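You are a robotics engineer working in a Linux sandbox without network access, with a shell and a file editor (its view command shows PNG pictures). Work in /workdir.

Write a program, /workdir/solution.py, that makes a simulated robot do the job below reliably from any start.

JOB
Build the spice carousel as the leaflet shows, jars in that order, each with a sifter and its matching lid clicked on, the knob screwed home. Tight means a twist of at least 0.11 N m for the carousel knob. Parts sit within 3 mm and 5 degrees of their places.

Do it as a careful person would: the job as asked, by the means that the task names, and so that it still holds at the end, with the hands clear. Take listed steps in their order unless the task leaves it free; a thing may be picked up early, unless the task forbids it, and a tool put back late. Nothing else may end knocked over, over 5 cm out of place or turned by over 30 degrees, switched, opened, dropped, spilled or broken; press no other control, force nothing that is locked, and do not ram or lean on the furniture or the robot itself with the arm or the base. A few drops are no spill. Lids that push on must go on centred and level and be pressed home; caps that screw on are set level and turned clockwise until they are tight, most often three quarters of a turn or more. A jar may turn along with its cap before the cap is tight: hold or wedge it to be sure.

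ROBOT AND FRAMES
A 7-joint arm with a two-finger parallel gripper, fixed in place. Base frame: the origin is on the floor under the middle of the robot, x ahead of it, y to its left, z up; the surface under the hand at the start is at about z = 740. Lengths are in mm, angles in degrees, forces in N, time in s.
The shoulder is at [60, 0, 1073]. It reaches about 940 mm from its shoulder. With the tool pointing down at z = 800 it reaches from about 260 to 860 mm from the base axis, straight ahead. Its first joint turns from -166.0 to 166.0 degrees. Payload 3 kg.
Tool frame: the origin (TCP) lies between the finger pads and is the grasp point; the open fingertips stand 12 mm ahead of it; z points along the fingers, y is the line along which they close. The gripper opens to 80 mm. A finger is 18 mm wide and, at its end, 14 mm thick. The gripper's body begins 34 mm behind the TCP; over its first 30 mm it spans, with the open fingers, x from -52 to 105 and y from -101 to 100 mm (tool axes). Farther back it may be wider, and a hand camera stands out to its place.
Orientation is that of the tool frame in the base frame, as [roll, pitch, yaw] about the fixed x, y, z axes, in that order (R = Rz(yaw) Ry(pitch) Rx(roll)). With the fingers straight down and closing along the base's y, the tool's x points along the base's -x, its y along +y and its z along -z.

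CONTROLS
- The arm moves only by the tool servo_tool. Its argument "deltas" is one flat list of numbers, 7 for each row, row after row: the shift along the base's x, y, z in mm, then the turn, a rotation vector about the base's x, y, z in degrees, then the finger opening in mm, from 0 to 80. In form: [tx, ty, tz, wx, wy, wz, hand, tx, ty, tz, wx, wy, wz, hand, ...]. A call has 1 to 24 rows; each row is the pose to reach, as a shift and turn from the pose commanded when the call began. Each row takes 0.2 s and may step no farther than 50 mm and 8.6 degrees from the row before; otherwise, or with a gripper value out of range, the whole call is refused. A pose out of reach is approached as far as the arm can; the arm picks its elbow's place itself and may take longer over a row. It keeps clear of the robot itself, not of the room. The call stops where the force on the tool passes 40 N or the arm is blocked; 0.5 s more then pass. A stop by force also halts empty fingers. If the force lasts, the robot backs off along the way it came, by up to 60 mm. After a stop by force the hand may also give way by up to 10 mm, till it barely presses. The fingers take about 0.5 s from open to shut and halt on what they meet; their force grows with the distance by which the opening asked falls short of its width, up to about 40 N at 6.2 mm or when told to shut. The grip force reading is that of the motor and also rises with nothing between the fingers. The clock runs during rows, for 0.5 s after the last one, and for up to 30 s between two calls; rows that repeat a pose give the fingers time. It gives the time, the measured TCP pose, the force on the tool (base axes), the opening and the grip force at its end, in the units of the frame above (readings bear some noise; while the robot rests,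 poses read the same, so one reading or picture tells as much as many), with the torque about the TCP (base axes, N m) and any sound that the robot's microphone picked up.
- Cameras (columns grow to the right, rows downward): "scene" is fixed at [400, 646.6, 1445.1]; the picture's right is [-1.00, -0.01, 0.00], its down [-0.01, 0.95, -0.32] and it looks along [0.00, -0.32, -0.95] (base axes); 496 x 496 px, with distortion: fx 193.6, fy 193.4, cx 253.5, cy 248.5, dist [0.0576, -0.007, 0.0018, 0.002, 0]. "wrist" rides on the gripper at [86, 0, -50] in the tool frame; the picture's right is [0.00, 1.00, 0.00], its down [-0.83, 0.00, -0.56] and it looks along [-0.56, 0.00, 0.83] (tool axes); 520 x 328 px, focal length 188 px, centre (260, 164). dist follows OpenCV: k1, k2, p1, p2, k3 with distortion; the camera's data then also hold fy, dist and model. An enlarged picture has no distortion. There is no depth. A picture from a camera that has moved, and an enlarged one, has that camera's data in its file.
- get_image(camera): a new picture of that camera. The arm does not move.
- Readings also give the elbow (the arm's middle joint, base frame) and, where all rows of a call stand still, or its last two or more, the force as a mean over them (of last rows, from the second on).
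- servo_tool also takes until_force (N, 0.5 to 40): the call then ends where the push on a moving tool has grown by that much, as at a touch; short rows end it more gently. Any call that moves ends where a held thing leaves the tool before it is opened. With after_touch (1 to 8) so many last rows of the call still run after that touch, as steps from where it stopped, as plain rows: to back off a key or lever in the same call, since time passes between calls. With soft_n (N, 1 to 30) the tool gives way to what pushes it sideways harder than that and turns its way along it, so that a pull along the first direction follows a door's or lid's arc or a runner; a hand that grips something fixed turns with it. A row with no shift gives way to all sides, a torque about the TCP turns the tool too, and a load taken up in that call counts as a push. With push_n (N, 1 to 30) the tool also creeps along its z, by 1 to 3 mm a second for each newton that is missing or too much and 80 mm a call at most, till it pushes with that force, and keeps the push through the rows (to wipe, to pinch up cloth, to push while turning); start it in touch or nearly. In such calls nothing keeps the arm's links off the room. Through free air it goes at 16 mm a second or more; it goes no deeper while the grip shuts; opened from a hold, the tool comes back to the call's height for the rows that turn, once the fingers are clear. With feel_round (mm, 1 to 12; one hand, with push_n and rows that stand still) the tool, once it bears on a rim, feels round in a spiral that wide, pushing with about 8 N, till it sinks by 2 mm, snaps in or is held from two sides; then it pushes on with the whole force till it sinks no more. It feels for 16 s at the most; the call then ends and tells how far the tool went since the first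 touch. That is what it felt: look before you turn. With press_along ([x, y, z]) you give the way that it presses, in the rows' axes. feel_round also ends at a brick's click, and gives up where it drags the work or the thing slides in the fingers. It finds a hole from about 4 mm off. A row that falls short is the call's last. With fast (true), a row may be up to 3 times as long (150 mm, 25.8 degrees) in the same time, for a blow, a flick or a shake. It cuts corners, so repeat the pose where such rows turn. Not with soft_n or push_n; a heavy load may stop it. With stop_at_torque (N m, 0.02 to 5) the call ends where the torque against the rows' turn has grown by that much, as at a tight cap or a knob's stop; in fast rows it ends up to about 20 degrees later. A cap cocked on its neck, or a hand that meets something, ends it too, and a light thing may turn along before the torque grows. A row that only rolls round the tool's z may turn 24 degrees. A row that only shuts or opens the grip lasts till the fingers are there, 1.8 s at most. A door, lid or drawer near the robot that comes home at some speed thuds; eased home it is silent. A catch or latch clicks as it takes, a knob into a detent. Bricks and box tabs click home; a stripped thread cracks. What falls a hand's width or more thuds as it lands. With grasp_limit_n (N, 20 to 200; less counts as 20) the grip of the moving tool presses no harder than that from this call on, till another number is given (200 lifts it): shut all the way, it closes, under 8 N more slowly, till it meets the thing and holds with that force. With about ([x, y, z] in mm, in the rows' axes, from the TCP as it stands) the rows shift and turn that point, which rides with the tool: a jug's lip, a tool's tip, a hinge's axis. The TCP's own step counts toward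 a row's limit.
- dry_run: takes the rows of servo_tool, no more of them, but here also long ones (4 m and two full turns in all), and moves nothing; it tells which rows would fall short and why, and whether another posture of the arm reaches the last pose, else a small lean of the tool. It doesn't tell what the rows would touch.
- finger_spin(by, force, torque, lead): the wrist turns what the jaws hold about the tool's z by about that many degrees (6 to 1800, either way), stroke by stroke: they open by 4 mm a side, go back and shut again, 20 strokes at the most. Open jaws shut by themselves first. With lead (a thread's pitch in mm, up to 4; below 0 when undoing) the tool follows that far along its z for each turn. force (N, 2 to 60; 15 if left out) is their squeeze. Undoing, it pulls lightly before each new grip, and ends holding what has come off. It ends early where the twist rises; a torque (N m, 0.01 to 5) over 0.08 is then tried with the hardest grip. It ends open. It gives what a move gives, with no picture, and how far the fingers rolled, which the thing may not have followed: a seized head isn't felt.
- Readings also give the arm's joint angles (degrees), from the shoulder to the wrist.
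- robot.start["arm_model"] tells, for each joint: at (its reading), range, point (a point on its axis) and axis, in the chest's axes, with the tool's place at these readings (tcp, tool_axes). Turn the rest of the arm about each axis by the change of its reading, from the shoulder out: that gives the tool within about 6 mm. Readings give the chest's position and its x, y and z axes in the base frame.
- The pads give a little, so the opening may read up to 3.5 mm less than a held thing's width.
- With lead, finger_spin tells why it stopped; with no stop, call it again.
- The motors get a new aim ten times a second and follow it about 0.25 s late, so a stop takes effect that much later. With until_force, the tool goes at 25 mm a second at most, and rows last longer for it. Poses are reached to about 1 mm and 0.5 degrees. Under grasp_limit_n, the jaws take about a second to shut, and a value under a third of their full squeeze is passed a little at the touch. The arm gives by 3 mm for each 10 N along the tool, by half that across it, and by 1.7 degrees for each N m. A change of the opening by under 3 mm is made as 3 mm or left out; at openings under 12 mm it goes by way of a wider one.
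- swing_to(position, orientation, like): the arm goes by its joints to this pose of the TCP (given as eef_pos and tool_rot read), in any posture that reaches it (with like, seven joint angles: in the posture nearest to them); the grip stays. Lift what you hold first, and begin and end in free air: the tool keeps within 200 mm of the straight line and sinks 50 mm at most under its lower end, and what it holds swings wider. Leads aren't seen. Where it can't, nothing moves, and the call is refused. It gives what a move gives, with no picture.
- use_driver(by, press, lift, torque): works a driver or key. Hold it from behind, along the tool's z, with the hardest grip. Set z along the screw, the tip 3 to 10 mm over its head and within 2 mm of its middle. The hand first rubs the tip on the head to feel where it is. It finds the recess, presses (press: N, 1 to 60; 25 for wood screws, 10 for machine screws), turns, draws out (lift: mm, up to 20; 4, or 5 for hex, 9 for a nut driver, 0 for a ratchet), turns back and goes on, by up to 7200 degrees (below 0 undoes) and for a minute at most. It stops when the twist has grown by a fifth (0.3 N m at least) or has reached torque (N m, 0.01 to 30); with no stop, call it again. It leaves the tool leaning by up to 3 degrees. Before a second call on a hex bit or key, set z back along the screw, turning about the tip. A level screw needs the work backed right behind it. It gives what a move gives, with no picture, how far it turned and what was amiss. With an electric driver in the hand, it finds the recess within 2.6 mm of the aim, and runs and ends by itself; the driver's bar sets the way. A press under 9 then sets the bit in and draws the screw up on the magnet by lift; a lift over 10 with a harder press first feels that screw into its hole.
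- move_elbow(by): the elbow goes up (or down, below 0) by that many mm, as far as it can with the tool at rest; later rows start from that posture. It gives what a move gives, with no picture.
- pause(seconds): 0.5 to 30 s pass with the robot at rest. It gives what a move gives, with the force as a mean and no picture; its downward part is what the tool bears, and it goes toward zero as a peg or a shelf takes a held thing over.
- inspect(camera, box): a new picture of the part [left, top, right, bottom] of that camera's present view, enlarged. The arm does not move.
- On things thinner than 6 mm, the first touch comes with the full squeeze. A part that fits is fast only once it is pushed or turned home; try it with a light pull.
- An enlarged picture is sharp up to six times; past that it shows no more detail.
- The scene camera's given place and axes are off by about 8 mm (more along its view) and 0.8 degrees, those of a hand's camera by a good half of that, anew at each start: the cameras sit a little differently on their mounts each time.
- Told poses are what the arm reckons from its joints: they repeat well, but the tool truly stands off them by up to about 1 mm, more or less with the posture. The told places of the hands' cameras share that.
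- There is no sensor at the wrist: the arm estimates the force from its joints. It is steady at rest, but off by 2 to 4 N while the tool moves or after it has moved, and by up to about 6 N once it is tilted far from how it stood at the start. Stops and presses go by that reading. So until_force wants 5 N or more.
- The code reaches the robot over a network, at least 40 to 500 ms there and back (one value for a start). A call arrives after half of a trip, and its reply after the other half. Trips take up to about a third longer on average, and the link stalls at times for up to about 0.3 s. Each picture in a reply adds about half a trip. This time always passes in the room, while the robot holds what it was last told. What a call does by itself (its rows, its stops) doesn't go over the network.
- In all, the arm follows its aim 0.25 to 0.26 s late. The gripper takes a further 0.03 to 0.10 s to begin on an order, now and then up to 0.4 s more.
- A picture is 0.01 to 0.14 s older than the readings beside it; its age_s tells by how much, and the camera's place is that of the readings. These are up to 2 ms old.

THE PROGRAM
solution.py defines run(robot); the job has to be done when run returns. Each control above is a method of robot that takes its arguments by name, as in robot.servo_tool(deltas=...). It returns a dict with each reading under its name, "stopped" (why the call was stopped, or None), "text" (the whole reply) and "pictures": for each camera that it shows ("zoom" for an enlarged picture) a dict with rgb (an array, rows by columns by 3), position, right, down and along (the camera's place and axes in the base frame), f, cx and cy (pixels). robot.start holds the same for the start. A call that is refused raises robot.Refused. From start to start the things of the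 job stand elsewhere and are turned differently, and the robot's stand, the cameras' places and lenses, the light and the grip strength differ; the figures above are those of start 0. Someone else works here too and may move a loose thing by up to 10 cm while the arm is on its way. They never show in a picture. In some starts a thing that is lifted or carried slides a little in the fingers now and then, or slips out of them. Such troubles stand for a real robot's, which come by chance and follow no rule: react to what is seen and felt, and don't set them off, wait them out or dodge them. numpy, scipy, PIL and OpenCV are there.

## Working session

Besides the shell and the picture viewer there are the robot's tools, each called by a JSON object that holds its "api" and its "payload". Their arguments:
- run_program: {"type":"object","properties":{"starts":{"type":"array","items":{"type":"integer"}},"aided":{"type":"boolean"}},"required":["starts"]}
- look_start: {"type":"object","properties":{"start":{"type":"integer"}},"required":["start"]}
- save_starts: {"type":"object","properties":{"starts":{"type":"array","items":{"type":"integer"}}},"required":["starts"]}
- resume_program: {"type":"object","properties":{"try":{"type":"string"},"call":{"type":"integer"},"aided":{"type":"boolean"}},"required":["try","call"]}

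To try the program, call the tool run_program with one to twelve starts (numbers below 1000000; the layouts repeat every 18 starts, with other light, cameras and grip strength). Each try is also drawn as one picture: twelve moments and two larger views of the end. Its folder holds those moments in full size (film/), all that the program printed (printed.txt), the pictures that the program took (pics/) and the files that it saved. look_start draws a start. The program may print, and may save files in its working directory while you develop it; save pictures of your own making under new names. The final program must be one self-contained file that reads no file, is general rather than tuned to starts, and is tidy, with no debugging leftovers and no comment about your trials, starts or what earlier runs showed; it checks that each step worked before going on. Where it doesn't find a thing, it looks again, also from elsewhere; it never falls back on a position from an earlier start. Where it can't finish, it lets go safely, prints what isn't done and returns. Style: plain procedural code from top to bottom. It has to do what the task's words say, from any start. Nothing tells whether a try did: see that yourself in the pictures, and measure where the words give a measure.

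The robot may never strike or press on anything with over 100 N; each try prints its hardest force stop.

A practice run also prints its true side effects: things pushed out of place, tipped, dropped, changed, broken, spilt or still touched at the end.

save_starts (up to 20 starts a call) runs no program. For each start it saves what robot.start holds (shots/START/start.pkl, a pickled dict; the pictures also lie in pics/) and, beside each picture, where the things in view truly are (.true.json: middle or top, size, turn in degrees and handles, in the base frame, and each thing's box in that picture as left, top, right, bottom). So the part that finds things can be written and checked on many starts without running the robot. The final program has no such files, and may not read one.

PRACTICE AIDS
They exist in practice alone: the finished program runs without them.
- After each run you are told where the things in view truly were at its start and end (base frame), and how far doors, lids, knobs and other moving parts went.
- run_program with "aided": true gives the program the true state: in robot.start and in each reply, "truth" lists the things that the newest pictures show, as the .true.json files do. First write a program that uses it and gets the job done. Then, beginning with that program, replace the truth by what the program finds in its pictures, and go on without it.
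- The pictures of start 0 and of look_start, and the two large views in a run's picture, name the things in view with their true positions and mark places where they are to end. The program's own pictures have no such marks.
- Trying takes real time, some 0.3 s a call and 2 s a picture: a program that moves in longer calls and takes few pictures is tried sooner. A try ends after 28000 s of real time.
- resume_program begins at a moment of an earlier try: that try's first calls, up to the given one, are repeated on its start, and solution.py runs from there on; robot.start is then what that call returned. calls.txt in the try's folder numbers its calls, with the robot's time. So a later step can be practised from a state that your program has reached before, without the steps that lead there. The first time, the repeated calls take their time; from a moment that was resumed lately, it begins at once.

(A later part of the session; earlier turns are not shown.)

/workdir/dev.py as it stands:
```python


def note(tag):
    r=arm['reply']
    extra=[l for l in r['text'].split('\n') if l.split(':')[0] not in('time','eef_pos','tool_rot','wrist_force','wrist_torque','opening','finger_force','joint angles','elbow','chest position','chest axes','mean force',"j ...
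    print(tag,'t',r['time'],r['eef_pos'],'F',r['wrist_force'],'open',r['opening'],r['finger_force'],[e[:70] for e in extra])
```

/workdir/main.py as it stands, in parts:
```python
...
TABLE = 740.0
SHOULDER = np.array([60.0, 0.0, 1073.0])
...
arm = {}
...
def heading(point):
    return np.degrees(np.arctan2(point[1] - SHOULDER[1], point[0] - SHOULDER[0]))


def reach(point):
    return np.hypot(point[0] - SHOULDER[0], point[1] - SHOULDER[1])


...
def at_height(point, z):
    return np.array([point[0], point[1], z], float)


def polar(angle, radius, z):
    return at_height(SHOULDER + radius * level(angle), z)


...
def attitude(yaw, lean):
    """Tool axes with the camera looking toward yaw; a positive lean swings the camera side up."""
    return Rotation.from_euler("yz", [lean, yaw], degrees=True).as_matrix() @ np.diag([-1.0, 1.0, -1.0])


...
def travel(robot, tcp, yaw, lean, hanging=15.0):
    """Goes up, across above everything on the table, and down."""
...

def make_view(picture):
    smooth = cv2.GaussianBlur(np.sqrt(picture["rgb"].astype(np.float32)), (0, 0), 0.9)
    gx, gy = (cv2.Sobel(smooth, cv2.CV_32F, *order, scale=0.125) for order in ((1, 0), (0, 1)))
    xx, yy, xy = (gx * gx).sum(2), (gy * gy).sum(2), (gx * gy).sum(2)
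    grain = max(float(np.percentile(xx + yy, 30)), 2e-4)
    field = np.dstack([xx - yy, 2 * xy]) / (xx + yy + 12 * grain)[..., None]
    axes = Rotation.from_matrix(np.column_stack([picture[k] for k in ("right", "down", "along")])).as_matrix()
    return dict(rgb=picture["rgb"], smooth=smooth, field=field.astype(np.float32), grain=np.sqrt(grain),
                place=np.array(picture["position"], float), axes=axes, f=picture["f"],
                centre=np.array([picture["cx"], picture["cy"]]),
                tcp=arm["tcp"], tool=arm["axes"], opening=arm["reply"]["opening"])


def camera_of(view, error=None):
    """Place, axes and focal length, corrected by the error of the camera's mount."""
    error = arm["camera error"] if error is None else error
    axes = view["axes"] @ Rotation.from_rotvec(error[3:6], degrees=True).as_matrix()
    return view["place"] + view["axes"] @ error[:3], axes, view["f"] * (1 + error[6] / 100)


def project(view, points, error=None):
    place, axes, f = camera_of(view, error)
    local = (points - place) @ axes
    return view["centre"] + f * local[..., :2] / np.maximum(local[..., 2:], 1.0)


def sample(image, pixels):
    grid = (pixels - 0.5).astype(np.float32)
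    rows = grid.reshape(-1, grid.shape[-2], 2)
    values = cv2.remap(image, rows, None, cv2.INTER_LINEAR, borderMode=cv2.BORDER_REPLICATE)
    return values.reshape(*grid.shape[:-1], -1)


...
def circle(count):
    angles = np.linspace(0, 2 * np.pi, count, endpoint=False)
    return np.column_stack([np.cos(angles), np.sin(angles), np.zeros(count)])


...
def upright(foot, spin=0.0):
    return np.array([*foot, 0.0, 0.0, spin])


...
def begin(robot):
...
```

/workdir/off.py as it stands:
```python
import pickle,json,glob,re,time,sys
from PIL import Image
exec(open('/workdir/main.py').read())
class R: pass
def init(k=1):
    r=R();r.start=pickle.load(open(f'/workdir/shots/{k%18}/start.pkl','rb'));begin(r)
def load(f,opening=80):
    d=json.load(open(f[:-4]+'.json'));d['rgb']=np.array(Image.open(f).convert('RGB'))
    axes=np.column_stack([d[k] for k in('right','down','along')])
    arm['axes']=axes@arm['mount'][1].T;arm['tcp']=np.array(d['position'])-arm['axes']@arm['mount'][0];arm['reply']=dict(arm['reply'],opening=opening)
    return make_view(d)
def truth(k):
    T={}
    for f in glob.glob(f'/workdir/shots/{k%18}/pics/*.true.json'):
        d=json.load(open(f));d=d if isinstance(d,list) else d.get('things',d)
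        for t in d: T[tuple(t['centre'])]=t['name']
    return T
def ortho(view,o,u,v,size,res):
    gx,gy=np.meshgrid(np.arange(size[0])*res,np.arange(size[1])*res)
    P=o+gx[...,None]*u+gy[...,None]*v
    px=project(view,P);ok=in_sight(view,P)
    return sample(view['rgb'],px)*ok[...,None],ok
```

View /workdir/v/a.png

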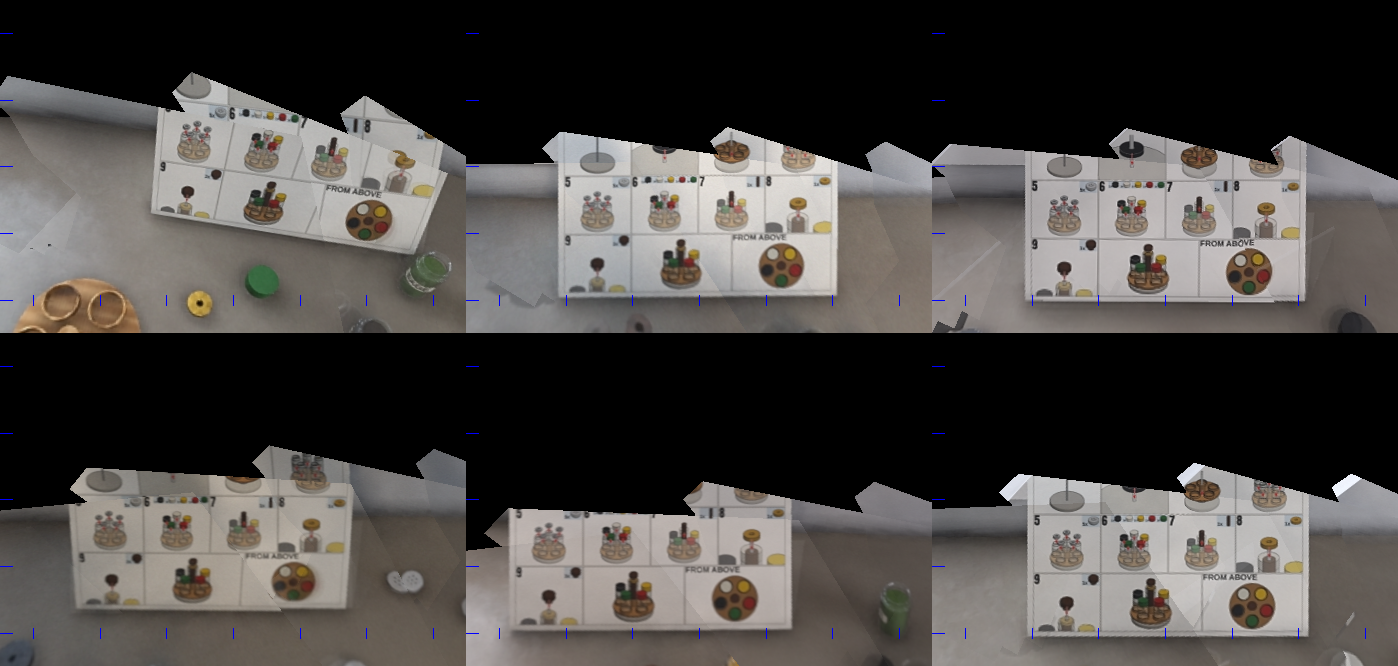

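```bash
cd /workdir
python3 - <<'E'
s=open('/workdir/main.py').read()
a=s.index('def make_view(');b=s.index('def camera_of(')
s=s[:a]+'''def edge_field(smooth):
    """For each pixel the direction of its edge as a doubled angle, as long as the edge is distinct."""
    gx, gy = (cv2.Sobel(smooth, cv2.CV_32F, *order, scale=0.125) for order in ((1, 0), (0, 1)))
    xx, yy, xy = (gx * gx).sum(2), (gy * gy).sum(2), (gx * gy).sum(2)
    grain = max(float(np.percentile(xx + yy, 30)), 2e-4)
    return np.dstack([xx - yy, 2 * xy]) / (xx + yy + 12 * grain)[..., None], np.sqrt(grain)


def make_view(picture):
    smooth = cv2.GaussianBlur(np.sqrt(picture["rgb"].astype(np.float32)), (0, 0), 0.9)
    field, grain = edge_field(smooth)
    axes = Rotation.from_matrix(np.column_stack([picture[k] for k in ("right", "down", "along")])).as_matrix()
    return dict(rgb=picture["rgb"], smooth=smooth, field=field, grain=grain,
                place=np.array(picture["position"], float), axes=axes, f=picture["f"],
                centre=np.array([picture["cx"], picture["cy"]]),
                tcp=arm["tcp"], tool=arm["axes"], opening=arm["reply"]["opening"])


'''+s[b:]
open('/workdir/main.py','w').write(s)
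E
cat > find.py <<'E'


# ---------------------------------------------------------------- finding the parts

# The circle (radius, height) by which each shape is first noticed from above.
MARK = dict(base=(84, 17), deck=(89, 7), ring=(26, 9), jar=(19.2, 58), sifter=(18.5, 13), lid=(22.3, 20),
            column=(14, 86), collar=(18, 8), knob=(19, 21))
CELL = 2.0


def circle_scores(view, shape):
    """How well the shape's circle fits round each pixel of a view from straight above."""
    radius, height = MARK[shape]
    size = radius * view["f"] / (view["place"][2] - TABLE - height)
    span = np.arange(-int(size) - 3, int(size) + 4)
    offsets = span[None, :] + 1j * span[:, None] + 1e-9
    band = np.exp(-0.5 * (np.abs(offsets) - size) ** 2)
    kernel = band * (offsets / np.abs(offsets)) ** 2 / band.sum()
    return sum(cv2.filter2D(view["field"][..., k], -1, part, borderType=cv2.BORDER_CONSTANT)
               for k, part in enumerate((kernel.real, kernel.imag)))


def candidates(views, shape, count):
    """The places on the table where the views agree best on the shape's circle."""
    eyes = np.array([view["place"][:2] for view in views])
    xs, ys = (np.arange(low - 380, high + 380, CELL) for low, high in zip(eyes.min(0), eyes.max(0)))
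    grid = np.stack([*np.meshgrid(xs, ys), np.full((len(ys), len(xs)), TABLE + MARK[shape][1])], -1)
    total, seen = 0.0, 0.4
    for view in views:
        pixels = project(view, grid)
        inside = ((pixels > 8) & (pixels < np.array(view["rgb"].shape[1::-1]) - 8)).all(-1)
        total, seen = total + inside * sample(circle_scores(view, shape), pixels)[..., 0], seen + inside
    scores = total / seen * (np.abs(np.linalg.norm(grid[..., :2] - SHOULDER[:2], axis=2) - 625) < 360)
    peaks = np.argwhere((scores == cv2.dilate(scores, np.ones((15, 15)))) & (scores > 0.1))
    return [(upright(at_height(grid[tuple(p)], TABLE)),scores[tuple(p)]) for p in sorted(peaks, key=lambda p: -scores[tuple(p)])[:count]]
E
cat > exp5.py <<'E'

def run(robot):
    begin(robot)
    c=robot.start['pictures']['scene'];p=np.array(c['position']);a=np.array(c['along']);aim=heading(p+a*(TABLE-p[2])/a[2])
    b=BASES[min(range(18),key=lambda k:np.linalg.norm(np.array(STARTS[k])-arm['tcp']))]
    hs=aim+np.arange(-105,106,15);hs=hs[np.abs(hs-heading(b))<68]
    if heading(arm['tcp'])>aim: hs=hs[::-1]
    for h in hs:
        axes=attitude(h+90,34)
        travel(robot,polar(h,630,TABLE+400)-axes@arm['mount'][0],h+90,34)
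        robot.inspect(camera='wrist',box=[92,10,428,222])
    h=heading(b)
    travel(robot,polar(h,reach(b)-30,TABLE+280),h,0)
    robot.get_image(camera='wrist')
E
python3 - <<'E'
exec(open('/workdir/off.py').read())
B=[[list(p) for p,n in truth(k).items() if 'base' in n][0] for k in range(18)]
S=[pickle.load(open(f'/workdir/shots/{k}/start.pkl','rb'))['eef_pos'] for k in range(18)]
open('/workdir/exp5.py','a').write(f'BASES={B}\nSTARTS={[list(map(float,s)) for s in S]}\n')
init();print(arm['mount'][1][:,2], (attitude(0,34)@arm['mount'][1])[:,2])
E
cat main.py work.py dev.py exp5.py > solution.py
```

```text
[-0.56321085 -0.00126175  0.82631226] [ 0.00485501 -0.00126175 -0.99998742]
```

{"api": "run_program", "payload": {"starts": [18,19,20,21,22,23,24,25,26,27,28,29]}}

```text
start 18: the program ran to its end; ended at 32 s after 21 calls; force stops 0; side effects: none; picture: runs/038_start18/film.png
truly, at the start (base frame, mm): carousel base middle [500.0, 355.0, 831.0], turned 36.0 degrees; glide ring middle [307.0, 391.0, 745.0], turned -50.0 degrees; carousel deck middle [391.0, 589.0, 761.0], turned -43.0 degrees; carousel column middle [297.0, 768.0, 784.0], turned -13.0 degrees; brass carousel collar middle [562.0, 535.0, 744.0], turned -89.0 degrees; sage spice jar middle [844.0, 376.0, 779.0], turned -81.0 degrees; spice sifter middle [525.0, 162.0, 747.0], turned -35.0 degrees; paprika spice jar middle [595.0, 107.0, 779.0], turned 67.0 degrees; spice sifter middle [686.0, 184.0, 747.0], turned -45.0 degrees; turmeric spice jar middle [896.0, 270.0, 779.0], turned -179.0 degrees; spice sifter middle [685.0, 57.0, 747.0], turned 150.0 degrees; garlic spice jar middle [804.0, 217.0, 779.0], turned 73.0 degrees; spice sifter middle [757.0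, -142.0, 747.0], turned -86.0 degrees; pepper spice jar middle [717.0, 356.0, 779.0], turned 141.0 degrees; spice sifter middle [915.0, 70.0, 747.0], turned -150.0 degrees; carousel knob middle [198.0, 757.0, 757.0], turned 74.0 degrees
truly, at the end (base frame, mm): carousel base middle [500.0, 355.0, 831.0], turned 36.0 degrees; glide ring middle [307.0, 391.0, 745.0], turned -50.0 degrees; carousel deck middle [391.0, 589.0, 761.0], turned -43.0 degrees; carousel column middle [297.0, 768.0, 784.0], turned -13.0 degrees; brass carousel collar middle [562.0, 535.0, 744.0], turned -89.0 degrees; sage spice jar middle [844.0, 376.0, 779.0], turned -81.0 degrees; spice sifter middle [525.0, 162.0, 747.0], turned -35.0 degrees; paprika spice jar middle [595.0, 107.0, 779.0], turned 67.0 degrees; spice sifter middle [686.0, 184.0, 747.0], turned -45.0 degrees; turmeric spice jar middle [896.0, 270.0, 779.0], turned -179.0 degrees; spice sifter middle [685.0, 57.0, 747.0], turned 150.0 degrees; garlic spice jar middle [804.0, 217.0, 779.0], turned 73.0 degrees; spice sifter middle [757.0, -142.0, 747.0], turned -86.0 degrees; pepper spice jar middle [717.0, 356.0, 779.0], turned 141.0 degrees; spice sifter middle [915.0, 70.0, 747.0], turned -150.0 degrees; carousel knob middle [198.0, 757.0, 757.0], turned 74.0 degrees

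start 19: the program ran to its end; ended at 29 s after 21 calls; force stops 0; side effects: none; picture: runs/038_start19/film.png
truly, at the start (base frame, mm): carousel base middle [641.0, -21.0, 831.0], turned -87.0 degrees; glide ring middle [696.0, 147.0, 745.0], turned 165.0 degrees; carousel deck middle [529.0, 218.0, 761.0], turned -18.0 degrees; carousel column middle [796.0, 86.0, 784.0], turned 112.0 degrees; brass carousel collar middle [550.0, 453.0, 744.0], turned -1.0 degrees; sage spice jar middle [630.0, -309.0, 779.0], turned 13.0 degrees; spice sifter middle [709.0, -309.0, 747.0], turned -7.0 degrees; paprika spice jar middle [739.0, -582.0, 779.0], turned 133.0 degrees; spice sifter middle [785.0, -58.0, 747.0], turned 18.0 degrees; turmeric spice jar middle [764.0, -233.0, 779.0], turned 7.0 degrees; spice sifter middle [575.0, -395.0, 747.0], turned 51.0 degrees; garlic spice jar middle [681.0, -235.0, 779.0], turned 121.0 degrees; spice sifter middle [393.0, -56.0, 747.0], turned -99.0 degrees; pepper spice jar middle [787.0, -151.0, 779.0], turned -134.0 degrees; spice sifter middle [467.0, -422.0, 747.0], turned -107.0 degrees; carousel knob middle [791.0, 248.0, 757.0], turned 156.0 degrees
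truly, at the end (base frame, mm): carousel base middle [641.0, -21.0, 831.0], turned -87.0 degrees; glide ring middle [696.0, 147.0, 745.0], turned 165.0 degrees; carousel deck middle [529.0, 218.0, 761.0], turned -18.0 degrees; carousel column middle [796.0, 86.0, 784.0], turned 112.0 degrees; brass carousel collar middle [550.0, 453.0, 744.0], turned -1.0 degrees; sage spice jar middle [630.0, -309.0, 779.0], turned 13.0 degrees; spice sifter middle [709.0, -309.0, 747.0], turned -7.0 degrees; paprika spice jar middle [739.0, -582.0, 779.0], turned 133.0 degrees; spice sifter middle [785.0, -58.0, 747.0], turned 18.0 degrees; turmeric spice jar middle [764.0, -233.0, 779.0], turned 7.0 degrees; spice sifter middle [575.0, -395.0, 747.0], turned 51.0 degrees; garlic spice jar middle [681.0, -235.0, 779.0], turned 121.0 degrees; spice sifter middle [393.0, -56.0, 747.0], turned -99.0 degrees; pepper spice jar middle [787.0, -151.0, 779.0], turned -134.0 degrees; spice sifter middle [467.0, -422.0, 747.0], turned -107.0 degrees; carousel knob middle [791.0, 248.0, 757.0], turned 156.0 degrees

start 20: the program ran to its end; ended at 26 s after 20 calls; force stops 0; side effects: none; picture: runs/038_start20/film.png
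truly, at the start (base frame, mm): carousel base middle [624.0, -23.0, 831.0], turned -90.0 degrees; glide ring middle [805.0, 244.0, 745.0], turned 92.0 degrees; carousel deck middle [529.0, 186.0, 761.0], turned -89.0 degrees; carousel column middle [700.0, 123.0, 784.0], turned 79.0 degrees; brass carousel collar middle [688.0, 437.0, 744.0], turned -137.0 degrees; sage spice jar middle [527.0, -511.0, 779.0], turned 166.0 degrees; spice sifter middle [452.0, -374.0, 747.0], turned 80.0 degrees; paprika spice jar middle [687.0, -420.0, 779.0], turned -118.0 degrees; spice sifter middle [763.0, -63.0, 747.0], turned 130.0 degrees; turmeric spice jar middle [728.0, -270.0, 779.0], turned 102.0 degrees; spice sifter middle [783.0, -172.0, 747.0], turned 29.0 degrees; garlic spice jar middle [402.0, -122.0, 779.0], turned 69.0 degrees; spice sifter middle [716.0, -579.0, 747.0], turned 16.0 degrees; pepper spice jar middle [705.0, -183.0, 779.0], turned -168.0 degrees; spice sifter middle [761.0, -403.0, 747.0], turned 11.0 degrees; carousel knob middle [451.0, 366.0, 757.0], turned -172.0 degrees
truly, at the end (base frame, mm): carousel base middle [624.0, -23.0, 831.0], turned -90.0 degrees; glide ring middle [805.0, 244.0, 745.0], turned 92.0 degrees; carousel deck middle [529.0, 186.0, 761.0], turned -89.0 degrees; carousel column middle [700.0, 123.0, 784.0], turned 79.0 degrees; brass carousel collar middle [688.0, 437.0, 744.0], turned -137.0 degrees; sage spice jar middle [527.0, -511.0, 779.0], turned 166.0 degrees; spice sifter middle [452.0, -374.0, 747.0], turned 80.0 degrees; paprika spice jar middle [687.0, -420.0, 779.0], turned -118.0 degrees; spice sifter middle [763.0, -63.0, 747.0], turned 130.0 degrees; turmeric spice jar middle [728.0, -270.0,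 779.0], turned 102.0 degrees; spice sifter middle [783.0, -172.0, 747.0], turned 29.0 degrees; garlic spice jar middle [402.0, -122.0, 779.0], turned 69.0 degrees; spice sifter middle [716.0, -579.0, 747.0], turned 16.0 degrees; pepper spice jar middle [705.0, -183.0, 779.0], turned -168.0 degrees; spice sifter middle [761.0, -403.0, 747.0], turned 11.0 degrees; carousel knob middle [451.0, 366.0, 757.0], turned -172.0 degrees

start 21: the program ran to its end; ended at 31 s after 21 calls; force stops 0; side effects: none; picture: runs/038_start21/film.png
truly, at the start (base frame, mm): carousel base middle [569.0, 139.0, 831.0], turned -135.0 degrees; glide ring middle [789.0, 451.0, 745.0], turned 93.0 degrees; carousel deck middle [549.0, 419.0, 761.0], turned -80.0 degrees; carousel column middle [725.0, 354.0, 784.0], turned 17.0 degrees; brass carousel collar middle [516.0, 651.0, 744.0], turned 126.0 degrees; sage spice jar middle [551.0, -289.0, 779.0], turned -82.0 degrees; spice sifter middle [912.0, -133.0, 747.0], turned -136.0 degrees; paprika spice jar middle [707.0, -113.0, 779.0], turned 82.0 degrees; spice sifter middle [773.0, -31.0, 747.0], turned 96.0 degrees; turmeric spice jar middle [756.0, -297.0, 779.0], turned 121.0 degrees; spice sifter middle [743.0, 154.0, 747.0], turned 140.0 degrees; garlic spice jar middle [658.0, -303.0, 779.0], turned -23.0 degrees; spice sifter middle [864.0, -226.0, 747.0], turned 111.0 degrees; pepper spice jar middle [742.0, 244.0, 779.0], turned -129.0 degrees; spice sifter middle [387.0, -326.0, 747.0], turned 75.0 degrees; carousel knob middle [441.0, 572.0, 757.0], turned 35.0 degrees
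truly, at the end (base frame, mm): carousel base middle [569.0, 139.0, 831.0], turned -135.0 degrees; glide ring middle [789.0, 451.0, 745.0], turned 93.0 degrees; carousel deck middle [549.0, 419.0, 761.0], turned -80.0 degrees; carousel column middle [725.0, 354.0, 784.0], turned 17.0 degrees; brass carousel collar middle [516.0, 651.0, 744.0], turned 126.0 degrees; sage spice jar middle [551.0, -289.0, 779.0], turned -82.0 degrees; spice sifter middle [912.0, -133.0, 747.0], turned -136.0 degrees; paprika spice jar middle [707.0, -113.0, 779.0], turned 82.0 degrees; spice sifter middle [773.0, -31.0, 747.0], turned 96.0 degrees; turmeric spice jar middle [756.0, -297.0, 779.0], turned 121.0 degrees; spice sifter middle [743.0, 154.0, 747.0], turned 140.0 degrees; garlic spice jar middle [658.0, -303.0, 779.0], turned -23.0 degrees; spice sifter middle [864.0, -226.0, 747.0], turned 111.0 degrees; pepper spice jar middle [742.0, 244.0, 779.0], turned -129.0 degrees; spice sifter middle [387.0, -326.0, 747.0], turned 75.0 degrees; carousel knob middle [441.0, 572.0, 757.0], turned 35.0 degrees

start 22: the program ran to its end; ended at 27 s after 21 calls; force stops 0; side effects: none; picture: runs/038_start22/film.png
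truly, at the start (base frame, mm): carousel base middle [376.0, 557.0, 831.0], turned -43.0 degrees; glide ring middle [46.0, 738.0, 745.0], turned -141.0 degrees; carousel deck middle [246.0, 739.0, 761.0], turned -43.0 degrees; carousel column middle [492.0, 500.0, 784.0], turned 49.0 degrees; brass carousel collar middle [80.0, 554.0, 744.0], turned 63.0 degrees; sage spice jar middle [755.0, 547.0, 779.0], turned -148.0 degrees; spice sifter middle [173.0, 588.0, 747.0], turned 66.0 degrees; paprika spice jar middle [585.0, 257.0, 779.0], turned -148.0 degrees; spice sifter middle [569.0, 398.0, 747.0], turned -177.0 degrees; turmeric spice jar middle [492.0, 648.0, 779.0], turned -120.0 degrees; spice sifter middle [759.0, 379.0, 747.0], turned -178.0 degrees; garlic spice jar middle [858.0, 351.0, 779.0], turned -128.0 degrees; spice sifter middle [740.0, 219.0, 747.0], turned -179.0 degrees; pepper spice jar middle [714.0, 434.0, 779.0], turned -151.0 degrees; spice sifter middle [531.0, 585.0, 747.0], turned 114.0 degrees; carousel knob middle [419.0, 722.0, 757.0], turned 175.0 degrees
truly, at the end (base frame, mm): carousel base middle [376.0, 557.0, 831.0], turned -43.0 degrees; glide ring middle [46.0, 738.0, 745.0], turned -141.0 degrees; carousel deck middle [246.0, 739.0, 761.0], turned -43.0 degrees; carousel column middle [492.0, 500.0, 784.0], turned 49.0 degrees; brass carousel collar middle [80.0, 554.0, 744.0], turned 63.0 degrees; sage spice jar middle [755.0, 547.0, 779.0], turned -148.0 degrees; spice sifter middle [173.0, 588.0, 747.0], turned 66.0 degrees; paprika spice jar middle [585.0, 257.0, 779.0], turned -148.0 degrees; spice sifter middle [569.0, 398.0, 747.0], turned -177.0 degrees; turmeric spice jar middle [492.0, 648.0, 779.0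], turned -120.0 degrees; spice sifter middle [759.0, 379.0, 747.0], turned -178.0 degrees; garlic spice jar middle [858.0, 351.0, 779.0], turned -128.0 degrees; spice sifter middle [740.0, 219.0, 747.0], turned -179.0 degrees; pepper spice jar middle [714.0, 434.0, 779.0], turned -151.0 degrees; spice sifter middle [531.0, 585.0, 747.0], turned 114.0 degrees; carousel knob middle [419.0, 722.0, 757.0], turned 175.0 degrees

start 23: the program ran to its end; ended at 32 s after 21 calls; force stops 0; side effects: none; picture: runs/038_start23/film.png
truly, at the start (base frame, mm): carousel base middle [622.0, 28.0, 831.0], turned -81.0 degrees; glide ring middle [506.0, 367.0, 745.0], turned 150.0 degrees; carousel deck middle [657.0, 283.0, 761.0], turned 94.0 degrees; carousel column middle [477.0, -11.0, 784.0], turned 3.0 degrees; brass carousel collar middle [807.0, 152.0, 744.0], turned 67.0 degrees; sage spice jar middle [562.0, -176.0, 779.0], turned 154.0 degrees; spice sifter middle [653.0, -109.0, 747.0], turned -72.0 degrees; paprika spice jar middle [694.0, -428.0, 779.0], turned -95.0 degrees; spice sifter middle [777.0, 62.0, 747.0], turned 87.0 degrees; turmeric spice jar middle [788.0, -88.0, 779.0], turned 30.0 degrees; spice sifter middle [378.0, -299.0, 747.0], turned -172.0 degrees; garlic spice jar middle [492.0, -484.0, 779.0], turned 175.0 degrees; spice sifter middle [490.0, -121.0, 747.0], turned 51.0 degrees; pepper spice jar middle [715.0, -268.0, 779.0], turned -128.0 degrees; spice sifter middle [689.0, -173.0, 747.0], turned -67.0 degrees; carousel knob middle [638.0, 453.0, 757.0], turned 89.0 degrees
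truly, at the end (base frame, mm): carousel base middle [622.0, 28.0, 831.0], turned -81.0 degrees; glide ring middle [506.0, 367.0, 745.0], turned 150.0 degrees; carousel deck middle [657.0, 283.0, 761.0], turned 94.0 degrees; carousel column middle [477.0, -11.0, 784.0], turned 3.0 degrees; brass carousel collar middle [807.0, 152.0, 744.0], turned 67.0 degrees; sage spice jar middle [562.0, -176.0, 779.0], turned 154.0 degrees; spice sifter middle [653.0, -109.0, 747.0], turned -72.0 degrees; paprika spice jar middle [694.0, -428.0, 779.0], turned -95.0 degrees; spice sifter middle [777.0, 62.0, 747.0], turned 87.0 degrees; turmeric spice jar middle [788.0, -88.0, 779.0], turned 30.0 degrees; spice sifter middle [378.0, -299.0, 747.0], turned -172.0 degrees; garlic spice jar middle [492.0, -484.0, 779.0], turned 175.0 degrees; spice sifter middle [490.0, -121.0, 747.0], turned 51.0 degrees; pepper spice jar middle [715.0, -268.0, 779.0], turned -128.0 degrees; spice sifter middle [689.0, -173.0, 747.0], turned -67.0 degrees; carousel knob middle [638.0, 453.0, 757.0], turned 89.0 degrees

start 24: the program ran to its end; ended at 28 s after 21 calls; force stops 0; side effects: none; picture: runs/038_start24/film.png
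truly, at the start (base frame, mm): carousel base middle [389.0, 402.0, 831.0], turned -88.0 degrees; glide ring middle [250.0, 515.0, 745.0], turned 74.0 degrees; carousel deck middle [216.0, 780.0, 761.0], turned -125.0 degrees; carousel column middle [585.0, 607.0, 784.0], turned -9.0 degrees; brass carousel collar middle [-7.0, 738.0, 744.0], turned 44.0 degrees; sage spice jar middle [819.0, 267.0, 779.0], turned -148.0 degrees; spice sifter middle [329.0, 246.0, 747.0], turned -133.0 degrees; paprika spice jar middle [765.0, 199.0, 779.0], turned -112.0 degrees; spice sifter middle [798.0, 449.0, 747.0], turned -99.0 degrees; turmeric spice jar middle [621.0, 383.0, 779.0], turned -121.0 degrees; spice sifter middle [660.0, 522.0, 747.0], turned 0.0 degrees; garlic spice jar middle [916.0, 167.0, 779.0], turned -59.0 degrees; spice sifter middle [579.0, 325.0, 747.0], turned 99.0 degrees; pepper spice jar middle [724.0, 409.0, 779.0], turned -142.0 degrees; spice sifter middle [533.0, 510.0, 747.0], turned 3.0 degrees; carousel knob middle [384.0, 639.0, 757.0], turned 140.0 degrees
truly, at the end (base frame, mm): carousel base middle [389.0, 402.0, 831.0], turned -88.0 degrees; glide ring middle [250.0, 515.0, 745.0], turned 74.0 degrees; carousel deck middle [216.0, 780.0, 761.0], turned -125.0 degrees; carousel column middle [585.0, 607.0, 784.0], turned -9.0 degrees; brass carousel collar middle [-7.0, 738.0, 744.0], turned 44.0 degrees; sage spice jar middle [819.0, 267.0, 779.0], turned -148.0 degrees; paprika spice jar middle [765.0, 199.0, 779.0], turned -112.0 degrees; spice sifter middle [798.0, 449.0, 747.0], turned -99.0 degrees; turmeric spice jar middle [621.0, 383.0, 779.0], turned -121.0 degrees; spice sifter middle [660.0, 522.0, 747.0], turned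 0.0 degrees; garlic spice jar middle [916.0, 167.0, 779.0], turned -59.0 degrees; spice sifter middle [579.0, 325.0, 747.0], turned 99.0 degrees; pepper spice jar middle [724.0, 409.0, 779.0], turned -142.0 degrees; spice sifter middle [533.0, 510.0, 747.0], turned 3.0 degrees; carousel knob middle [384.0, 639.0, 757.0], turned 140.0 degrees; green spice lid middle [490.0, 636.0, 751.0], turned 146.0 degrees

start 25: the program ran to its end; ended at 24 s after 21 calls; force stops 0; side effects: none; picture: runs/038_start25/film.png
truly, at the start (base frame, mm): carousel base middle [737.0, -142.0, 831.0], turned 9.0 degrees; glide ring middle [530.0, 170.0, 745.0], turned -49.0 degrees; carousel deck middle [516.0, 8.0, 761.0], turned 2.0 degrees; carousel column middle [692.0, 42.0, 784.0], turned -144.0 degrees; brass carousel collar middle [810.0, 268.0, 744.0], turned -92.0 degrees; sage spice jar middle [653.0, -473.0, 779.0], turned -130.0 degrees; spice sifter middle [459.0, -269.0, 747.0], turned -149.0 degrees; paprika spice jar middle [788.0, -462.0, 779.0], turned 76.0 degrees; spice sifter middle [775.0, -371.0, 747.0], turned -180.0 degrees; turmeric spice jar middle [370.0, -176.0, 779.0], turned 170.0 degrees; spice sifter middle [554.0, -179.0, 747.0], turned 155.0 degrees; garlic spice jar middle [646.0, -687.0, 779.0], turned -4.0 degrees; spice sifter middle [672.0, -375.0, 747.0], turned 12.0 degrees; pepper spice jar middle [536.0, -511.0, 779.0], turned -50.0 degrees; spice sifter middle [579.0, -315.0, 747.0], turned -48.0 degrees; carousel knob middle [768.0, 14.0, 757.0], turned -61.0 degrees
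truly, at the end (base frame, mm): carousel base middle [737.0, -142.0, 831.0], turned 9.0 degrees; glide ring middle [530.0, 170.0, 745.0], turned -49.0 degrees; carousel deck middle [516.0, 8.0, 761.0], turned 2.0 degrees; carousel column middle [692.0, 42.0, 784.0], turned -144.0 degrees; brass carousel collar middle [810.0, 268.0, 744.0], turned -92.0 degrees; sage spice jar middle [653.0, -473.0, 779.0], turned -130.0 degrees; spice sifter middle [459.0, -269.0, 747.0], turned -149.0 degrees; paprika spice jar middle [788.0, -462.0, 779.0], turned 76.0 degrees; spice sifter middle [775.0, -371.0, 747.0], turned -180.0 degrees; turmeric spice jar middle [370.0, -176.0, 779.0], turned 170.0 degrees; spice sifter middle [554.0, -179.0, 747.0], turned 155.0 degrees; garlic spice jar middle [646.0, -687.0, 779.0], turned -4.0 degrees; spice sifter middle [672.0, -375.0, 747.0], turned 12.0 degrees; pepper spice jar middle [536.0, -511.0, 779.0], turned -50.0 degrees; spice sifter middle [579.0, -315.0, 747.0], turned -48.0 degrees; carousel knob middle [768.0, 14.0, 757.0], turned -61.0 degrees

start 26: the program ran to its end; ended at 34 s after 21 calls; force stops 0; side effects: none; picture: runs/038_start26/film.png
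truly, at the start (base frame, mm): carousel base middle [625.0, -72.0, 831.0], turned -89.0 degrees; glide ring middle [748.0, 216.0, 745.0], turned -85.0 degrees; carousel deck middle [482.0, 162.0, 761.0], turned -154.0 degrees; carousel column middle [774.0, -54.0, 784.0], turned -122.0 degrees; brass carousel collar middle [662.0, 209.0, 744.0], turned 159.0 degrees; sage spice jar middle [380.0, -496.0, 779.0], turned -94.0 degrees; spice sifter middle [743.0, -511.0, 747.0], turned -33.0 degrees; paprika spice jar middle [808.0, -375.0, 779.0], turned 63.0 degrees; spice sifter middle [807.0, -202.0, 747.0], turned 161.0 degrees; turmeric spice jar middle [702.0, -375.0, 779.0], turned -41.0 degrees; spice sifter middle [811.0, -267.0, 747.0], turned 25.0 degrees; garlic spice jar middle [492.0, -168.0, 779.0], turned -143.0 degrees; spice sifter middle [611.0, -234.0, 747.0], turned 154.0 degrees; pepper spice jar middle [817.0, -131.0, 779.0], turned -19.0 degrees; spice sifter middle [574.0, -485.0, 747.0], turned 54.0 degrees; carousel knob middle [413.0, 367.0, 757.0], turned -66.0 degrees
truly, at the end (base frame, mm): carousel base middle [625.0, -72.0, 831.0], turned -89.0 degrees; glide ring middle [748.0, 216.0, 745.0], turned -85.0 degrees; carousel deck middle [482.0, 162.0, 761.0], turned -154.0 degrees; carousel column middle [774.0, -54.0, 784.0], turned -122.0 degrees; brass carousel collar middle [662.0, 209.0, 744.0], turned 159.0 degrees; sage spice jar middle [380.0, -496.0, 779.0], turned -94.0 degrees; spice sifter middle [743.0, -511.0, 747.0], turned -33.0 degrees; paprika spice jar middle [808.0, -375.0, 779.0], turned 63.0 degrees; spice sifter middle [807.0, -202.0, 747.0], turned 161.0 degrees; turmeric spice jar middle [702.0, -375.0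, 779.0], turned -41.0 degrees; spice sifter middle [811.0, -267.0, 747.0], turned 25.0 degrees; garlic spice jar middle [492.0, -168.0, 779.0], turned -143.0 degrees; spice sifter middle [611.0, -234.0, 747.0], turned 154.0 degrees; pepper spice jar middle [817.0, -131.0, 779.0], turned -19.0 degrees; spice sifter middle [574.0, -485.0, 747.0], turned 54.0 degrees; carousel knob middle [413.0, 367.0, 757.0], turned -66.0 degrees

start 27: the program ran to its end; ended at 26 s after 21 calls; force stops 0; side effects: none; picture: runs/038_start27/film.png
truly, at the start (base frame, mm): carousel base middle [622.0, 23.0, 831.0], turned 99.0 degrees; glide ring middle [413.0, 191.0, 745.0], turned -118.0 degrees; carousel deck middle [678.0, 313.0, 761.0], turned 20.0 degrees; carousel column middle [527.0, 219.0, 784.0], turned 159.0 degrees; brass carousel collar middle [504.0, 409.0, 744.0], turned -13.0 degrees; sage spice jar middle [903.0, -319.0, 779.0], turned 107.0 degrees; spice sifter middle [743.0, -221.0, 747.0], turned 71.0 degrees; paprika spice jar middle [740.0, -455.0, 779.0], turned -42.0 degrees; spice sifter middle [765.0, -32.0, 747.0], turned 16.0 degrees; turmeric spice jar middle [824.0, -287.0, 779.0], turned 70.0 degrees; spice sifter middle [450.0, -247.0, 747.0], turned 126.0 degrees; garlic spice jar middle [770.0, -101.0, 779.0], turned -67.0 degrees; spice sifter middle [591.0, -450.0, 747.0], turned 16.0 degrees; pepper spice jar middle [650.0, -122.0, 779.0], turned 70.0 degrees; spice sifter middle [406.0, -379.0, 747.0], turned 3.0 degrees; carousel knob middle [762.0, 61.0, 757.0], turned 121.0 degrees
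truly, at the end (base frame, mm): carousel base middle [622.0, 23.0, 831.0], turned 99.0 degrees; glide ring middle [413.0, 191.0, 745.0], turned -118.0 degrees; carousel deck middle [678.0, 313.0, 761.0], turned 20.0 degrees; carousel column middle [527.0, 219.0, 784.0], turned 159.0 degrees; brass carousel collar middle [504.0, 409.0, 744.0], turned -13.0 degrees; sage spice jar middle [903.0, -319.0, 779.0], turned 107.0 degrees; spice sifter middle [743.0, -221.0, 747.0], turned 71.0 degrees; paprika spice jar middle [740.0, -455.0, 779.0], turned -42.0 degrees; spice sifter middle [765.0, -32.0, 747.0], turned 16.0 degrees; turmeric spice jar middle [824.0, -287.0, 779.0], turned 70.0 degrees; spice sifter middle [450.0, -247.0, 747.0], turned 126.0 degrees; garlic spice jar middle [770.0, -101.0, 779.0], turned -67.0 degrees; spice sifter middle [591.0, -450.0, 747.0], turned 16.0 degrees; pepper spice jar middle [650.0, -122.0, 779.0], turned 70.0 degrees; spice sifter middle [406.0, -379.0, 747.0], turned 3.0 degrees; carousel knob middle [762.0, 61.0, 757.0], turned 121.0 degrees

start 28: the program ran to its end; ended at 29 s after 21 calls; force stops 0; side effects: none; picture: runs/038_start28/film.png
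truly, at the start (base frame, mm): carousel base middle [608.0, 73.0, 831.0], turned -97.0 degrees; glide ring middle [421.0, 520.0, 745.0], turned -70.0 degrees; carousel deck middle [586.0, 315.0, 761.0], turned 132.0 degrees; carousel column middle [824.0, 356.0, 784.0], turned 11.0 degrees; brass carousel collar middle [694.0, 539.0, 744.0], turned -19.0 degrees; sage spice jar middle [754.0, 67.0, 779.0], turned 67.0 degrees; spice sifter middle [799.0, 138.0, 747.0], turned 1.0 degrees; paprika spice jar middle [742.0, -327.0, 779.0], turned -180.0 degrees; spice sifter middle [855.0, -382.0, 747.0], turned -13.0 degrees; turmeric spice jar middle [443.0, 105.0, 779.0], turned 148.0 degrees; spice sifter middle [471.0, -10.0, 747.0], turned -11.0 degrees; garlic spice jar middle [677.0, -248.0, 779.0], turned -26.0 degrees; spice sifter middle [602.0, -69.0, 747.0], turned -49.0 degrees; pepper spice jar middle [787.0, 243.0, 779.0], turned 68.0 degrees; spice sifter middle [779.0, -240.0, 747.0], turned 173.0 degrees; carousel knob middle [753.0, 347.0, 757.0], turned -143.0 degrees
truly, at the end (base frame, mm): carousel base middle [608.0, 73.0, 831.0], turned -97.0 degrees; glide ring middle [421.0, 520.0, 745.0], turned -70.0 degrees; carousel deck middle [586.0, 315.0, 761.0], turned 132.0 degrees; carousel column middle [824.0, 356.0, 784.0], turned 11.0 degrees; brass carousel collar middle [694.0, 539.0, 744.0], turned -19.0 degrees; sage spice jar middle [754.0, 67.0, 779.0], turned 67.0 degrees; spice sifter middle [799.0, 138.0, 747.0], turned 1.0 degrees; paprika spice jar middle [742.0, -327.0, 779.0], turned -180.0 degrees; spice sifter middle [855.0, -382.0, 747.0], turned -13.0 degrees; turmeric spice jar middle [443.0, 105.0, 779.0], turned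 148.0 degrees; spice sifter middle [471.0, -10.0, 747.0], turned -11.0 degrees; garlic spice jar middle [677.0, -248.0, 779.0], turned -26.0 degrees; spice sifter middle [602.0, -69.0, 747.0], turned -49.0 degrees; pepper spice jar middle [787.0, 243.0, 779.0], turned 68.0 degrees; spice sifter middle [779.0, -240.0, 747.0], turned 173.0 degrees; carousel knob middle [753.0, 347.0, 757.0], turned -143.0 degrees

start 29: the program ran to its end; ended at 32 s after 22 calls; force stops 0; side effects: none; picture: runs/038_start29/film.png
truly, at the start (base frame, mm): carousel base middle [569.0, 449.0, 831.0], turned 43.0 degrees; glide ring middle [287.0, 807.0, 745.0], turned -20.0 degrees; carousel deck middle [329.0, 602.0, 761.0], turned 146.0 degrees; carousel column middle [157.0, 527.0, 784.0], turned -37.0 degrees; brass carousel collar middle [395.0, 467.0, 744.0], turned -145.0 degrees; sage spice jar middle [463.0, 171.0, 779.0], turned -59.0 degrees; spice sifter middle [542.0, 629.0, 747.0], turned 78.0 degrees; paprika spice jar middle [580.0, 26.0, 779.0], turned -140.0 degrees; spice sifter middle [908.0, 122.0, 747.0], turned -101.0 degrees; turmeric spice jar middle [715.0, 409.0, 779.0], turned 47.0 degrees; spice sifter middle [450.0, 365.0, 747.0], turned 12.0 degrees; garlic spice jar middle [675.0, 225.0, 779.0], turned 58.0 degrees; spice sifter middle [701.0, 332.0, 747.0], turned 137.0 degrees; pepper spice jar middle [885.0, 240.0, 779.0], turned -179.0 degrees; spice sifter middle [511.0, 231.0, 747.0], turned 21.0 degrees; carousel knob middle [480.0, 659.0, 757.0], turned -142.0 degrees
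truly, at the end (base frame, mm): carousel base middle [569.0, 449.0, 831.0], turned 43.0 degrees; glide ring middle [287.0, 807.0, 745.0], turned -20.0 degrees; carousel deck middle [329.0, 602.0, 761.0], turned 146.0 degrees; carousel column middle [157.0, 527.0, 784.0], turned -37.0 degrees; brass carousel collar middle [395.0, 467.0, 744.0], turned -145.0 degrees; sage spice jar middle [463.0, 171.0, 779.0], turned -59.0 degrees; spice sifter middle [542.0, 629.0, 747.0], turned 78.0 degrees; paprika spice jar middle [580.0, 26.0, 779.0], turned -140.0 degrees; spice sifter middle [908.0, 122.0, 747.0], turned -101.0 degrees; turmeric spice jar middle [715.0, 409.0, 779.0], turned 47.0 degrees; spice sifter middle [450.0, 365.0, 747.0], turned 12.0 degrees; garlic spice jar middle [675.0, 225.0, 779.0], turned 58.0 degrees; spice sifter middle [701.0, 332.0, 747.0], turned 137.0 degrees; pepper spice jar middle [885.0, 240.0, 779.0], turned -179.0 degrees; spice sifter middle [511.0, 231.0, 747.0], turned 21.0 degrees; carousel knob middle [480.0, 659.0, 757.0], turned -142.0 degrees
```

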